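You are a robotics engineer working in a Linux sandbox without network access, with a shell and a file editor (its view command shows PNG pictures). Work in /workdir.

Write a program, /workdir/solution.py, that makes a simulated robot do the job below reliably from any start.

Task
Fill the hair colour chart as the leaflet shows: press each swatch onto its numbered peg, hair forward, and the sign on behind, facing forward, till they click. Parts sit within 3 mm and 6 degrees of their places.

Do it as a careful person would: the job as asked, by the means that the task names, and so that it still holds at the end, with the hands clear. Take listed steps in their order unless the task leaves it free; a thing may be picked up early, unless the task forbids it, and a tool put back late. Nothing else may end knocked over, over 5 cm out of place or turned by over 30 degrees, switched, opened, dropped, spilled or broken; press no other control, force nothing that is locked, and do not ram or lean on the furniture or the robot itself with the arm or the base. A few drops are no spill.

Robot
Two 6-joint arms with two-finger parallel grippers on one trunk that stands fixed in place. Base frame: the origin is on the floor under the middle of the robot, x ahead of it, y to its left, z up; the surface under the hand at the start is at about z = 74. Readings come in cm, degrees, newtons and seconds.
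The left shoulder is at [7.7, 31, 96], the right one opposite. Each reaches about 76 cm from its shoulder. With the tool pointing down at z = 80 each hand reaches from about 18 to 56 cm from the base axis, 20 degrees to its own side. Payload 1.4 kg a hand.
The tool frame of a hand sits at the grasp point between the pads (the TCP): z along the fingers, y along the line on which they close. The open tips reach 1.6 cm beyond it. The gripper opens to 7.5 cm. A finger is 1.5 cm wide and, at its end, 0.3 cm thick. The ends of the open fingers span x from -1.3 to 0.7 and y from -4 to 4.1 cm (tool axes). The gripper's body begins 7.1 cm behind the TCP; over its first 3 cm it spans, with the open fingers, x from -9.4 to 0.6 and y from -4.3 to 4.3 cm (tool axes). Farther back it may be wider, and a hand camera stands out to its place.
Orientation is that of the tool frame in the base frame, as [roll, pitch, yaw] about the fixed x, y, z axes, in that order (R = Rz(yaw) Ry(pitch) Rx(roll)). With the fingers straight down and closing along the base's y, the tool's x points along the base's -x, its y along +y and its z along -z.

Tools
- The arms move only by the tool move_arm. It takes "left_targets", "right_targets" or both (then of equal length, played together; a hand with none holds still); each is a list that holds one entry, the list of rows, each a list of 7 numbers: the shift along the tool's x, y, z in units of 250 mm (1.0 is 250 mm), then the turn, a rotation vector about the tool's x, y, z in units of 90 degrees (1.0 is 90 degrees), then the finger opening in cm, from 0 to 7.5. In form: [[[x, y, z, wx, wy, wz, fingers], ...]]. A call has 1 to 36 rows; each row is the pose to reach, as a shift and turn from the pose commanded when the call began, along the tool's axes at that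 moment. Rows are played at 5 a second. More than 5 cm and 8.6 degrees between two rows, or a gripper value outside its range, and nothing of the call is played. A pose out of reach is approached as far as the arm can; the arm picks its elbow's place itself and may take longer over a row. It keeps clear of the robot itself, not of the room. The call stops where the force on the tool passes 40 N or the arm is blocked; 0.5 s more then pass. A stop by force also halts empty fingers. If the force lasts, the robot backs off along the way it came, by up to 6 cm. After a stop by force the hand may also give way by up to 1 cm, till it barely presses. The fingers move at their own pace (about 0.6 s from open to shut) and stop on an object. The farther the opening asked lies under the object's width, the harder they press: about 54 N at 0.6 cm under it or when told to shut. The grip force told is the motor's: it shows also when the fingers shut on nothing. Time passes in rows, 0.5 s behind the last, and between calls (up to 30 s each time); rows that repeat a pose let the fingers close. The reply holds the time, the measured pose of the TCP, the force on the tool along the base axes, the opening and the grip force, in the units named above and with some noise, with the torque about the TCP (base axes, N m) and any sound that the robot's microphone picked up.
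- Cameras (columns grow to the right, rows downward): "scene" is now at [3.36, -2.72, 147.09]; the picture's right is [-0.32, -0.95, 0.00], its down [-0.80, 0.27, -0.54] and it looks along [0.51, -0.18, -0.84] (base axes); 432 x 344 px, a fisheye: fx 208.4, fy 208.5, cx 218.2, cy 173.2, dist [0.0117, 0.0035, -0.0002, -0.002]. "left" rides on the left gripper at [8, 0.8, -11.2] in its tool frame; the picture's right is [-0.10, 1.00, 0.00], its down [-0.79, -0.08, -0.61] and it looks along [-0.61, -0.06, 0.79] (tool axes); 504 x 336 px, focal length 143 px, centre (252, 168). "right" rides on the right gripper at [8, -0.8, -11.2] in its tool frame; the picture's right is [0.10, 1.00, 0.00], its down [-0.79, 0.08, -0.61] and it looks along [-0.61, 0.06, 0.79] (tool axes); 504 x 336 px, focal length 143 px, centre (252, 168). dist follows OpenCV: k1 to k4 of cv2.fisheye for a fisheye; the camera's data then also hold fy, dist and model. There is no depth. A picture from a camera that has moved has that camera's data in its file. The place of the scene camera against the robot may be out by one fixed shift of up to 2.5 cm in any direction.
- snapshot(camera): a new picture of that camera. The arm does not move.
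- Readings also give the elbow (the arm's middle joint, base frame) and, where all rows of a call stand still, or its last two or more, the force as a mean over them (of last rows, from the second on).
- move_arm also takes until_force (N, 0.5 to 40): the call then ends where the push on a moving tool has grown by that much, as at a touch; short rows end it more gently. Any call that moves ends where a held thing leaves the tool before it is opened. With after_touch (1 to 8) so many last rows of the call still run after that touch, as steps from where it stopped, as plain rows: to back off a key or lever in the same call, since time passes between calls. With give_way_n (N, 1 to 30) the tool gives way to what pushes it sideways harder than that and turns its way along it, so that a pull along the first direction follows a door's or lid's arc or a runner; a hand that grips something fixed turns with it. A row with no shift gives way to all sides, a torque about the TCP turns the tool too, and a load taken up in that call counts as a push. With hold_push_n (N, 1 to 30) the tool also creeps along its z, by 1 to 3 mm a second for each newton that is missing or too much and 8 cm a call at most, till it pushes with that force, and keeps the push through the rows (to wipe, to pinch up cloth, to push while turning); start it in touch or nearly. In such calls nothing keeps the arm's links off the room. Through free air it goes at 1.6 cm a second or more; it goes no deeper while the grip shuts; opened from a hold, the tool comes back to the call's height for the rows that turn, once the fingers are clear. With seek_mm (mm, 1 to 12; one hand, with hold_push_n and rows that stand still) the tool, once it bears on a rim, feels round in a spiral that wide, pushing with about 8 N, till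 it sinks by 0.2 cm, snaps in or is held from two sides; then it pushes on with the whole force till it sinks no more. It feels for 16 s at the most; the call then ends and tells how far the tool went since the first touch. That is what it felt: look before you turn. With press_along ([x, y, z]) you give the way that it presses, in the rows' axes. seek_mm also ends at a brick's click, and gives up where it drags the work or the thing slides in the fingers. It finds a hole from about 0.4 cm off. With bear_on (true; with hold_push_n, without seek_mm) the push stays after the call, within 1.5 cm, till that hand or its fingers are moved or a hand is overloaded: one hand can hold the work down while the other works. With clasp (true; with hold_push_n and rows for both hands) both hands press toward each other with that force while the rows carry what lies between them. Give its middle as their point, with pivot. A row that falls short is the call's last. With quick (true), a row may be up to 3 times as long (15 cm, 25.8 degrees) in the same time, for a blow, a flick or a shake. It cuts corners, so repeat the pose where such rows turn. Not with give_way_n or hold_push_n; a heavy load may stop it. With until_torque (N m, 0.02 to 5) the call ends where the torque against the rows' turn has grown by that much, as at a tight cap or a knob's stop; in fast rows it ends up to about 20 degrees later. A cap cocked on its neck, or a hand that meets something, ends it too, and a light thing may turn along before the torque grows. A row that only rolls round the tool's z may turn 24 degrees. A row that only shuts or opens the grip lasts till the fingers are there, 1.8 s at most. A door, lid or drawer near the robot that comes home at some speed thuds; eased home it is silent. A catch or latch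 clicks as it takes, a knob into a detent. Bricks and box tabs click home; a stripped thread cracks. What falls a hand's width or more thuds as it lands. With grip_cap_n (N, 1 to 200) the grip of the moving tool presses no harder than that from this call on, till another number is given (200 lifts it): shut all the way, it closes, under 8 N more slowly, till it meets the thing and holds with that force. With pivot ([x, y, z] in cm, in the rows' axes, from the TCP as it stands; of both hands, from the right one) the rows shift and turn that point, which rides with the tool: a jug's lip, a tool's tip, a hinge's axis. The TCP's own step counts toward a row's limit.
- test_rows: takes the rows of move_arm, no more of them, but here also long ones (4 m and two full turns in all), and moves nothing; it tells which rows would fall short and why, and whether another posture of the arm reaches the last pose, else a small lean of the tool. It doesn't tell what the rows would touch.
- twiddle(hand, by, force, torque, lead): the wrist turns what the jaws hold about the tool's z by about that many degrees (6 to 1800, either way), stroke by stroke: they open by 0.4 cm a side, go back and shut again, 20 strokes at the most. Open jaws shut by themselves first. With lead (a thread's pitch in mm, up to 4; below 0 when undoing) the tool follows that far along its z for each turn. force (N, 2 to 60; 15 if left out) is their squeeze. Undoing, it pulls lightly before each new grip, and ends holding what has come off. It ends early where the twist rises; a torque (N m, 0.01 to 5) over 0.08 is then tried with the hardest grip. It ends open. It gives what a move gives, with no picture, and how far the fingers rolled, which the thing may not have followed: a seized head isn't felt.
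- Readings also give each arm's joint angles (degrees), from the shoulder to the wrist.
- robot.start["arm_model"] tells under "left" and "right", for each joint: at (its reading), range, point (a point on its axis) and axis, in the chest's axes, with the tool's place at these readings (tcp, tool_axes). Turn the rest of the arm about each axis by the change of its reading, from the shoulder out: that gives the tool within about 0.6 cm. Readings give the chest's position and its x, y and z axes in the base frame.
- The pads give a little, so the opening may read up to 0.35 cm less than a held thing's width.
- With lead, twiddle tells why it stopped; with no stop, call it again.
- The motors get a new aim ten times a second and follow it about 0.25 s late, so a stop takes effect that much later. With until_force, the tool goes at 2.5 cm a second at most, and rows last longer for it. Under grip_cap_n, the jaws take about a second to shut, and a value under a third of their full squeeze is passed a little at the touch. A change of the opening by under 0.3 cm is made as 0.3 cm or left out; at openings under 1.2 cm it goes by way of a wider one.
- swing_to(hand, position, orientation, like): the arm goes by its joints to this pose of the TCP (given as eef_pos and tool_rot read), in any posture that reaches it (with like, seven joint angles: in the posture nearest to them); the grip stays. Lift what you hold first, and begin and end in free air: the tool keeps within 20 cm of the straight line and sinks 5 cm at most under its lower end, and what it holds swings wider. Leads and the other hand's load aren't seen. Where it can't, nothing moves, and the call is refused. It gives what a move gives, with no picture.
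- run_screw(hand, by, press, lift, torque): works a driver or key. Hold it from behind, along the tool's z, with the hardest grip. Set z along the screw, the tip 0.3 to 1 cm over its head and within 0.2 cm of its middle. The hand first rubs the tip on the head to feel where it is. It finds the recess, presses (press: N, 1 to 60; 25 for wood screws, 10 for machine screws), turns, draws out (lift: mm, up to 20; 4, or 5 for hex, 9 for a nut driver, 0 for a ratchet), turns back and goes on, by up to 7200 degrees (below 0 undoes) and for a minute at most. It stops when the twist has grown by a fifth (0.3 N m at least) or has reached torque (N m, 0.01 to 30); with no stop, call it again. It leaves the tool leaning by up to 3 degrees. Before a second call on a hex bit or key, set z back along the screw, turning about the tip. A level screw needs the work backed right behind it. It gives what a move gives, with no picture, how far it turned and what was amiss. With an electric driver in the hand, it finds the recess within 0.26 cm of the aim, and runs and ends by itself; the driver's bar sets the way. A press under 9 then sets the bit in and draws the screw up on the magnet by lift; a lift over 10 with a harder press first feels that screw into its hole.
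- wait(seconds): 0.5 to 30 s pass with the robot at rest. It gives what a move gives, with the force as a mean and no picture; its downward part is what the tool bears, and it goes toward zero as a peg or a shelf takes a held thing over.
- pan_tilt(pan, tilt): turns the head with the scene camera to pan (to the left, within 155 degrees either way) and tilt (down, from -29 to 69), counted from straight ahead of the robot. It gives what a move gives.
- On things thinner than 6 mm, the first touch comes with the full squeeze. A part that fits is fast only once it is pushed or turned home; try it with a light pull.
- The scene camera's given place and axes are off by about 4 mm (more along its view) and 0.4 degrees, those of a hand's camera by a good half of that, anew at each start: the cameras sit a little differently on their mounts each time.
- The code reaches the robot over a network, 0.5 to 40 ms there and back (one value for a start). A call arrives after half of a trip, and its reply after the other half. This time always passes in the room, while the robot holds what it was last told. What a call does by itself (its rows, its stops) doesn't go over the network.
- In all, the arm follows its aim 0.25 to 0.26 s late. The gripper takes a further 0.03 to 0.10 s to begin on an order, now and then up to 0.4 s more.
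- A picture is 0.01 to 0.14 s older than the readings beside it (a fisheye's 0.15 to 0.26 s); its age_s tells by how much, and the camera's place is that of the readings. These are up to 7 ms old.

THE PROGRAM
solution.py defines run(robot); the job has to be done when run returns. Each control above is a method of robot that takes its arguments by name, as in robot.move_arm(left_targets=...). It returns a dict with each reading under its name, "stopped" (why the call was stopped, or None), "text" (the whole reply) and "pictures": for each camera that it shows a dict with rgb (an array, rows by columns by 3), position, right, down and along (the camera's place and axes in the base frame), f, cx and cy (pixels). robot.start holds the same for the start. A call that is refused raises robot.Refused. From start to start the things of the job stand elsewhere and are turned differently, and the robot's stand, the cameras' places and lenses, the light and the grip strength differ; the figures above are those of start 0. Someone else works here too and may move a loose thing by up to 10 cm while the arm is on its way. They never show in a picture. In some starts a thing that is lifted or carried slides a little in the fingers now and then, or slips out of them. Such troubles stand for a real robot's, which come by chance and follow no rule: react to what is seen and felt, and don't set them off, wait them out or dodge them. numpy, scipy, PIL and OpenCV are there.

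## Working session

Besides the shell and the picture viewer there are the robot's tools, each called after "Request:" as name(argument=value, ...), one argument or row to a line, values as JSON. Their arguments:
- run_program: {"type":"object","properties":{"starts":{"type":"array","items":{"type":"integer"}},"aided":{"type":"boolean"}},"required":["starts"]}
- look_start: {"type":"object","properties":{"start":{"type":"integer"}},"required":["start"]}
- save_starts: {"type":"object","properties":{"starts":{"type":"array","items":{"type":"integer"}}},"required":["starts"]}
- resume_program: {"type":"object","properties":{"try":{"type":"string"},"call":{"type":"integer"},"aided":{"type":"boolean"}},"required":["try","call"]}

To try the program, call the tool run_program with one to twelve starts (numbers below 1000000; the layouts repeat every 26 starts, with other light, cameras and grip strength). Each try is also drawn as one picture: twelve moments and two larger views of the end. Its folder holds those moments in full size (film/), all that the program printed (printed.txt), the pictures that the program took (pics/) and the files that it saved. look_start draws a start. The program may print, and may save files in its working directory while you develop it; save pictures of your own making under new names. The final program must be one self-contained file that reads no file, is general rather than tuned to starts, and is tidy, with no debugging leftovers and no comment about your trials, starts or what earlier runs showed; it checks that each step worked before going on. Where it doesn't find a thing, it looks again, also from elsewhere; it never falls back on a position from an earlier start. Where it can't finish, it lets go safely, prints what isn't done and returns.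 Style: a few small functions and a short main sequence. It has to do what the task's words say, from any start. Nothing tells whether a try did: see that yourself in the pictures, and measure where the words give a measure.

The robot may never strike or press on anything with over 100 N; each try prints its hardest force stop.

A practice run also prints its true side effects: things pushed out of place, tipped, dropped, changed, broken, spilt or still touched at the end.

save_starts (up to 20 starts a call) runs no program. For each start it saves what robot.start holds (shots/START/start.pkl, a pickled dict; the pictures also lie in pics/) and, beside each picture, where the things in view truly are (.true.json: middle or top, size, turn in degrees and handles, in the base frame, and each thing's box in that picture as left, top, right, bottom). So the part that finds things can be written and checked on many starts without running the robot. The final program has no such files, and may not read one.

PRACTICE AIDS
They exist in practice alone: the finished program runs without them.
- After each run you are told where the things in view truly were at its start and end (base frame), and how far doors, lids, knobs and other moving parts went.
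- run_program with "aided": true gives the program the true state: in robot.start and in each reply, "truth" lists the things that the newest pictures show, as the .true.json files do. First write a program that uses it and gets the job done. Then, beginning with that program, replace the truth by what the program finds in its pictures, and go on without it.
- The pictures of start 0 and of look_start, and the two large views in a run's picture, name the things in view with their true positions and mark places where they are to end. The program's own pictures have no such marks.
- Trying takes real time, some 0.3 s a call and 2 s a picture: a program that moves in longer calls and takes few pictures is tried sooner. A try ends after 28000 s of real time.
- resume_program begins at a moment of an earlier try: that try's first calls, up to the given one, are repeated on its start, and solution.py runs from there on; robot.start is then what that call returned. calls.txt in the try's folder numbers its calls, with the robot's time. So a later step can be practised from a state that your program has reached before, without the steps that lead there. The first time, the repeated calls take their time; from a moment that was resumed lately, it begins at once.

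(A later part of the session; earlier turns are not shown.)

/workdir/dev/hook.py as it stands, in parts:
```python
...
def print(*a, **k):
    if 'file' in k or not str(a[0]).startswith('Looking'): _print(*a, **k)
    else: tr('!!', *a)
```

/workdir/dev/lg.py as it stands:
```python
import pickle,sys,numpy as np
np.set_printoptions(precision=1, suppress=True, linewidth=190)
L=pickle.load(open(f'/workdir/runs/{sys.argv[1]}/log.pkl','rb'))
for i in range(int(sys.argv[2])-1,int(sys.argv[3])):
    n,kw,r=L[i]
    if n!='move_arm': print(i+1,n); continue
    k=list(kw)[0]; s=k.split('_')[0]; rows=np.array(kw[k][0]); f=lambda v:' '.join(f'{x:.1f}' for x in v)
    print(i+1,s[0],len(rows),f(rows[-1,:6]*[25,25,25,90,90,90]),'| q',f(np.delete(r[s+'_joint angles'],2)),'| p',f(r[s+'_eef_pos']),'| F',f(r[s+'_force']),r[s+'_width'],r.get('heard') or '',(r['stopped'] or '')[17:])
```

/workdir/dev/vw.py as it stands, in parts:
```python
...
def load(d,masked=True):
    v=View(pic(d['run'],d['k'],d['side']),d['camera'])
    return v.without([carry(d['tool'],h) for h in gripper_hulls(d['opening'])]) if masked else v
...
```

View /workdir/runs/034_start22/film.png

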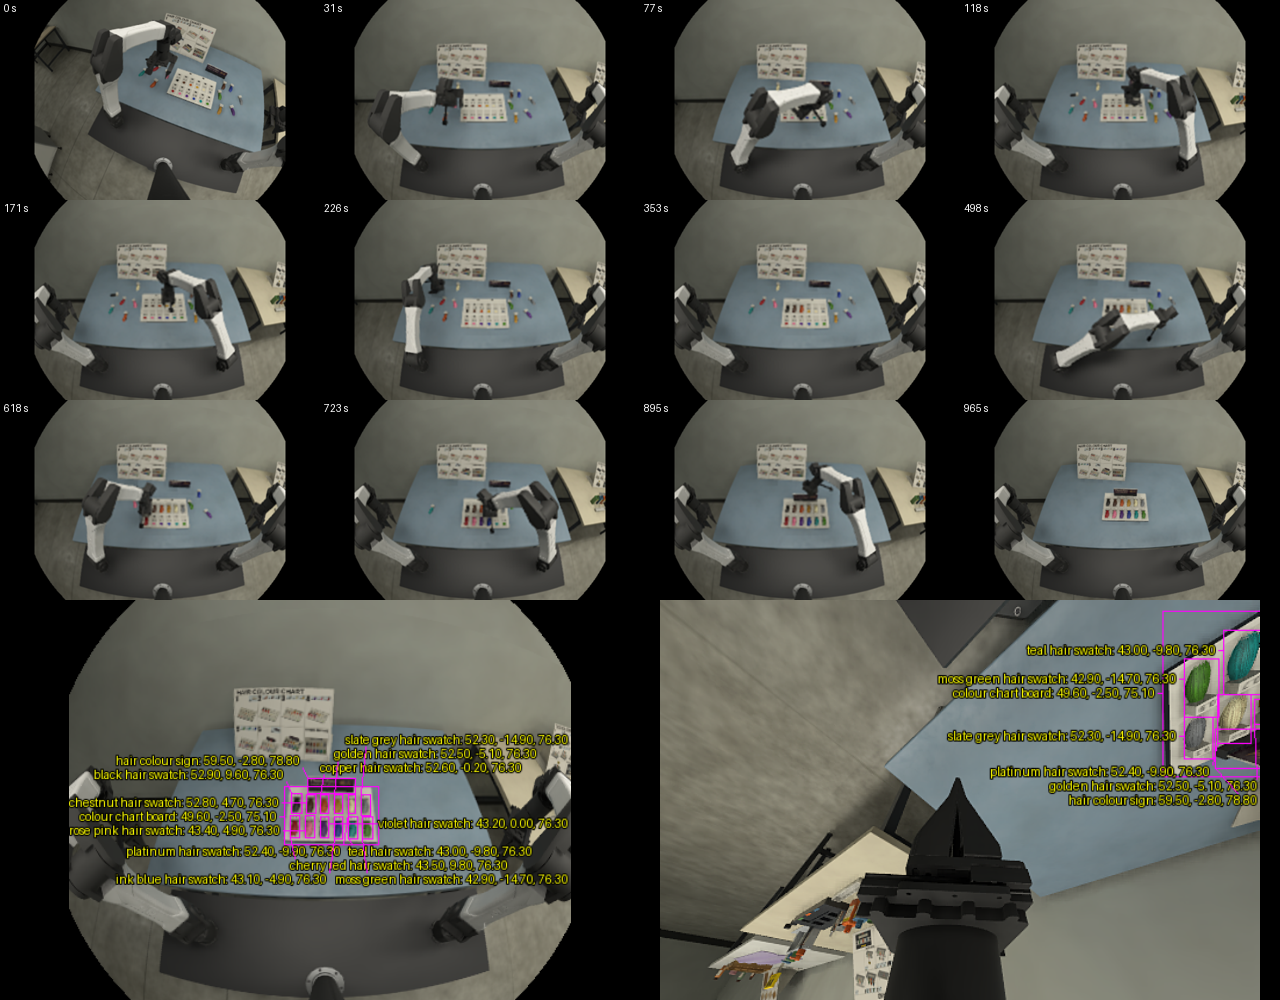

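```bash
cd /workdir/dev; awk '$1>=690' ../runs/034_start21/trace.txt | cut -c1-200; python lg.py 034_start21 700 754 | cut -c1-165; grep -c pop ../runs/0*/trace.txt | grep -v ":0"; python - <<'E'
import pickle
L=pickle.load(open('/workdir/runs/034_start21/log.pkl','rb')); print(L[736][2]['text'][:900])
E
```

```text
694  load share 1.00/60 [-0.02 -0.05  0.01  0.01 -0.   -0.01] 0.44 
694  place share 1.00/87 [-0.03 -0.07  0.04  0.11 -0.09  1.75] true[-0.02 -0.08  1.8  -0.  ] tilt 1
695  DROP True calls 1 [ 0.12 -0.09  0.06  0.08  0.01  0.09]
699    HEARD snap None
700  PRESS 1 calls 5 [ 0.24 -0.49  0.1   0.14  0.09 -0.04]
702 BOARD pulled [-10.1  -0.9] 3
702   SETBACK in push_board_back the board is out of reach share 1.00/87
702 !! Looking again: the board is out of reach
709 survey [42.73  0.8 ] 22 missing [] tilted [] off []
709 BOARD pulled [-9.6 -2.1] 2
737    HEARD pop None
740    HEARD snap None
754 survey [50.08  5.21] 25 missing [] tilted [] off []
700 l 2 -2.9 -2.8 -4.2 7.3 -5.5 -1.7 | q 30.5 27.4 109.2 36.2 100.6 53.4 | p 36.6 11.5 81.2 | F -1.1 -0.4 3.1 0.44  
701 l 4 -0.2 -0.3 -0.3 0.5 -0.4 -0.1 | q 30.4 27.4 109.2 36.2 100.5 53.4 | p 36.6 11.5 81.2 | F 0.9 -0.6 -0.9 1.55  
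702 l 4 -1.5 -0.1 -5.0 0.7 -0.4 -0.4 | q 30.1 22.4 105.1 45.3 100.5 53.3 | p 36.6 11.7 85.7 | F -0.8 -0.5 -0.8 1.55  
703 l 4 0.4 0.3 0.6 -0.6 0.5 0.2 | q 30.1 22.4 105.1 45.3 100.5 53.3 | p 36.6 11.7 85.7 | F -0.4 0.2 -0.4 3.03  
704 l 4 -1.4 -0.0 -5.4 0.6 -0.5 -0.2 | q 30.0 19.1 98.2 55.7 100.5 53.2 | p 36.5 11.8 90.5 | F -1.2 -0.1 -1.5 3.03  
705 l 23 -5.6 38.6 -4.0 -2.1 14.4 -22.3 | q -44.7 10.7 97.4 73.4 89.9 1.4 | p 25.3 48.9 96.1 | F 0.5 -0.6 -0.3 3.03  
706 swing_to
707 pan_tilt
708 wait
709 snapshot
710 l 34 32.1 -29.2 16.7 21.0 3.9 110.3 | q 46.8 21.2 122.3 27.8 72.7 -16.3 | p 24.1 5.3 80.5 | F 0.2 -0.3 0.3 0.0  
711 l 2 0.8 0.4 2.1 0.3 0.6 0.1 | q 47.1 24.2 123.8 23.2 72.7 -16.5 | p 23.9 5.2 78.5 | F 1.1 -0.4 2.9 0.0  
712 l 2 0.5 0.5 1.8 -0.0 -0.0 -0.6 | q 47.0 28.0 124.1 19.5 72.8 -16.5 | p 24.0 5.2 76.5 | F 1.1 0.2 1.9 0.0  
713 r 36 17.2 28.9 15.9 -17.5 -5.1 -156.7 | q 33.0 19.5 123.5 35.3 76.4 -80.1 | p 31.6 -13.8 80.4 | F 0.6 -0.3 0.3 0.0  
714 r 1 0.0 -0.0 0.0 -0.0 0.0 0.0 | q 33.0 19.5 123.5 35.3 76.4 -80.1 | p 31.6 -13.8 80.3 | F 0.3 -0.8 0.6 0.0  
715 r 2 0.4 0.2 2.2 -0.6 -0.0 -0.0 | q 33.1 22.6 125.3 30.7 76.3 -80.4 | p 31.3 -13.8 78.2 | F -0.8 0.0 1.4 0.0  
716 r 2 0.6 0.0 1.9 0.0 0.3 0.6 | q 33.4 26.0 126.3 26.3 76.3 -80.2 | p 31.3 -13.7 76.2 | F 0.2 -0.8 1.2 0.0  
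717 l 3 -1.6 3.8 -1.1 -4.7 -1.9 1.0 | q 44.7 29.2 122.1 21.1 72.4 -18.8 | p 25.4 5.7 76.4 | F -6.5 -1.1 -1.2 0.0  
718 r 3 -0.3 -5.8 -1.4 7.9 -0.4 -2.7 | q 32.8 27.6 122.6 27.4 76.1 -80.8 | p 33.0 -12.9 76.5 | F -5.9 -2.3 -0.3 0.0  
719 l 2 -0.2 1.7 -0.3 -0.3 -0.3 0.1 | q 42.9 30.6 120.3 23.3 69.1 -20.5 | p 25.6 5.7 76.4 | F -9.0 -3.3 -1.2 0.0  
720 r 2 0.3 -1.4 0.2 -0.3 0.4 0.1 | q 32.6 30.1 118.2 32.8 75.9 -80.9 | p 33.1 -12.9 76.6 | F -8.3 -1.0 2.7 0.0  
721 l 2 -1.1 1.1 -0.8 -2.6 -2.3 0.8 | q 42.5 30.5 120.2 23.5 69.0 -20.9 | p 25.8 5.8 76.5 | F -9.4 -5.0 -1.7 0.0  
722 r 2 -0.1 -1.5 -0.2 2.7 -0.2 -0.8 | q 32.5 30.5 117.6 33.2 75.8 -81.0 | p 33.3 -12.8 76.6 | F -8.9 -2.1 3.2 0.0  
723 l 2 -0.1 0.7 0.0 -1.1 -0.2 0.1 | q 42.2 30.4 119.6 24.4 69.4 -21.3 | p 26.0 6.0 76.7 | F -8.9 -3.2 4.3 0.0  
724 r 2 -0.1 -1.2 -0.2 2.0 -0.0 -0.7 | q 32.4 30.7 117.0 33.5 75.9 -81.2 | p 33.5 -12.7 76.6 | F -10.3 -2.8 4.5 0.0  
725 l 2 0.2 0.8 0.4 -0.8 0.4 -0.0 | q 41.5 30.5 119.3 24.9 69.2 -21.7 | p 26.3 6.1 76.8 | F -11.3 -3.0 1.9 0.0  
726 r 2 -0.1 -1.3 -0.2 2.1 -0.0 -0.7 | q 32.3 30.9 116.5 33.5 75.9 -81.1 | p 33.8 -12.6 76.7 | F -11.4 -3.8 4.1 0.0  
727 l 2 -0.3 0.9 -0.1 -1.2 -0.5 0.2 | q 40.7 30.6 118.4 25.9 69.7 -22.2 | p 26.9 6.4 77.0 | F -11.8 -1.3 5.8 0.0  
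728 r 2 -0.0 -1.3 -0.2 2.0 -0.0 -0.7 | q 32.1 31.3 115.5 33.4 76.2 -81.2 | p 34.4 -12.4 76.8 | F -10.7 -4.8 6.0 0.0  
729 l 2 -0.1 0.7 -0.1 -0.1 -0.1 0.1 | q 39.7 31.2 117.1 26.3 69.4 -23.4 | p 27.8 6.4 77.0 | F -9.9 -2.9 5.1 0.0  
730 r 2 0.1 -0.6 0.1 -0.0 -0.1 -0.0 | q 31.7 32.2 113.5 33.7 76.5 -81.6 | p 35.5 -12.2 76.9 | F -10.6 -5.0 3.6 0.0  
731 l 2 -0.1 1.1 -0.1 -0.3 -0.2 0.1 | q 38.2 31.6 116.1 25.8 69.6 -24.9 | p 29.2 6.6 77.0 | F -9.3 -2.7 2.3 0.0  
732 r 2 0.0 -0.7 0.3 -0.4 -0.4 0.1 | q 31.6 33.8 110.6 34.4 76.2 -81.7 | p 36.5 -11.5 76.9 | F -10.3 -4.6 5.7 0.0  
733 l 2 0.2 1.2 -0.1 0.3 0.6 -0.0 | q 36.3 32.7 114.2 28.0 69.3 -26.6 | p 30.1 7.2 77.1 | F -9.7 -1.9 3.1 0.0  
734 r 2 0.3 -1.0 0.2 -0.5 0.5 0.1 | q 31.3 35.9 106.8 35.8 76.1 -82.4 | p 37.8 -10.9 76.9 | F -10.7 -3.3 2.7 0.0  
735 l 2 -0.1 1.5 -0.1 -0.4 -0.2 0.2 | q 34.6 33.8 112.2 29.5 69.3 -28.5 | p 31.2 7.8 77.1 | F -9.2 -3.1 2.7 0.0  
736 r 2 0.2 -1.0 0.3 -0.4 0.3 0.1 | q 31.1 38.0 103.1 37.9 76.1 -82.6 | p 38.8 -10.5 76.9 | F -11.1 -3.9 2.3 0.0  
737 l 2 -0.0 1.2 -0.1 0.0 -0.0 0.1 | q 31.6 34.6 108.9 28.8 73.7 -31.2 | p 35.2 9.1 77.3 | F -6.0 -0.3 2.1 0.0 pop 
738 r 2 0.1 -1.3 0.2 0.2 0.0 -0.1 | q 30.9 39.9 99.6 40.9 76.0 -82.6 | p 39.3 -10.3 76.9 | F -12.4 -4.4 2.8 0.0  
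739 l 2 0.3 1.0 0.1 2.7 0.6 -0.3 | q 30.8 36.4 105.7 33.4 71.3 -32.8 | p 35.0 9.1 77.4 | F -10.2 -2.3 3.4 0.0  
740 r 3 0.2 -3.9 -0.2 3.6 0.1 -1.2 | q 30.2 43.9 92.5 45.6 76.1 -83.2 | p 40.8 -10.0 76.8 | F -13.4 -5.3 1.0 0.0 snap 
741 l 2 0.1 0.4 0.1 -1.1 -0.3 0.2 | q 29.8 36.7 105.4 30.5 73.2 -34.1 | p 37.0 9.4 77.2 | F -7.1 -0.2 4.2 0.0  
742 r 2 -0.3 0.6 0.3 -1.1 -0.2 0.1 | q 30.2 44.1 92.2 43.8 76.2 -83.5 | p 41.6 -9.6 76.8 | F -10.1 -5.2 1.4 0.0  
743 l 1 0.4 -2.6 -0.4 4.7 1.6 -1.3 | q 29.9 36.6 105.4 30.7 72.8 -34.1 | p 36.8 9.3 77.3 | F -0.4 -0.6 -0.1 0.0  
744 r 4 -0.0 9.2 0.0 -18.2 0.1 6.2 | q 30.4 44.1 92.4 44.4 76.1 -83.4 | p 41.2 -9.6 76.7 | F -0.2 -0.5 -0.1 0.0  
745 l 3 -1.6 -1.9 -4.2 -0.1 -0.6 0.3 | q 31.3 30.5 104.6 37.3 72.8 -32.9 | p 35.8 8.8 81.4 | F 1.1 -1.8 -1.7 0.0  
746 r 3 -1.3 1.8 -4.1 -0.9 0.0 0.0 | q 30.5 37.7 93.6 49.7 76.1 -83.4 | p 40.2 -10.1 80.7 | F 2.2 0.3 -0.7 0.0  
747 l 31 35.3 3.6 -26.4 -21.0 2.2 -111.2 | q -44.7 10.7 97.7 73.3 89.6 1.5 | p 25.3 48.8 96.0 | F 1.5 0.8 -0.4 0.0  
748 swing_to
749 r 36 22.9 29.8 -20.0 18.5 2.8 156.8 | q -41.0 5.9 102.6 72.8 91.4 2.0 | p 24.6 -46.5 96.3 | F 1.8 -0.7 0.0 0.0  
750 r 1 0.0 -0.0 0.0 0.0 -0.0 0.0 | q -41.0 5.9 102.6 72.8 91.4 2.0 | p 24.6 -46.5 96.3 | F 1.3 -1.2 0.4 0.0  
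751 swing_to
752 pan_tilt
753 wait
754 snapshot
../runs/034_start21/trace.txt:1
t: 1114.5
left_eef_pos: [35.25, 9.08, 77.31]
left_tool_rot: [-169.9, 15.0, 117.4]
left_force: [-6.0, -0.3, 2.1]
left_torque: [0.01, -0.21, 0.12]
left_width: 0.0
left_grasp_force: 39.2
left_joint angles: [31.6, 34.6, 0.0, 108.9, 28.8, 73.7, -31.2]
left_elbow: [20.49, 21.09, 117.7]
right_eef_pos: [39.18, -10.32, 76.95]
right_tool_rot: [-179.9, 13.9, -66.1]
right_force: [-10.6, -4.0, 1.6]
right_torque: [0.0, 0.05, 0.02]
right_width: 0.0
right_grasp_force: 38.7
right_joint angles: [31.1, 38.0, 0.0, 103.0, 37.1, 76.2, -82.6]
right_elbow: [21.6, -20.61, 116.8]
left joints allow a turn about the tool's z of: [80.0, -160.0]
chest position: [-0.03, -0.02, 96.01]
chest axes: [[1.0, 0.0, 0.0003], [0.0, 1.0, 0.0001], [-0.0003, -0.0001, 1.0]]
head pan, tilt: [0.0, 54.9]
heard: pop
```

```bash
cd /workdir; ls dev; wc -l dev/p[1-8]_*.py
```

```text
G.json
bak1
bak2
bak3
base.py
clipfit.py
ed.py
ex1.py
ex10.py
ex11.py
ex12.py
ex2.py
ex3.py
ex4.py
ex5.py
ex6.py
ex7.py
ex8.py
ex9.py
exc.py
fingfit.py
fitall.py
hook.py
kfit.py
kin.py
lay.py
lg.py
mk.sh
mont.py
p1_geometry.py
p2_vision.py
p3_arm.py
p4_survey.py
p5_table.py
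p6_plan.py
p7_skills.py
p8_main.py
plot.py
reach.py
reach2.py
rect.py
sm.py
stiff.py
t1.py
t10.py
t11.py
t12.py
t13.py
t14.py
t15.py
t16.py
t17.py
t18.py
t19.py
t2.py
t20.py
t21.py
t22.py
t23.py
t24.py
t25.py
t3.py
t4.py
t5.py
t6.py
t7.py
t8.py
t9.py
t_col.py
t_plan.py
t_sv.py
t_sw.py
views.pkl
vis0.py
vis1.py
vw.py
  171 dev/p1_geometry.py
  206 dev/p2_vision.py
  167 dev/p3_arm.py
  114 dev/p4_survey.py
  120 dev/p5_table.py
  198 dev/p6_plan.py
  424 dev/p7_skills.py
  116 dev/p8_main.py
 1516 total
```

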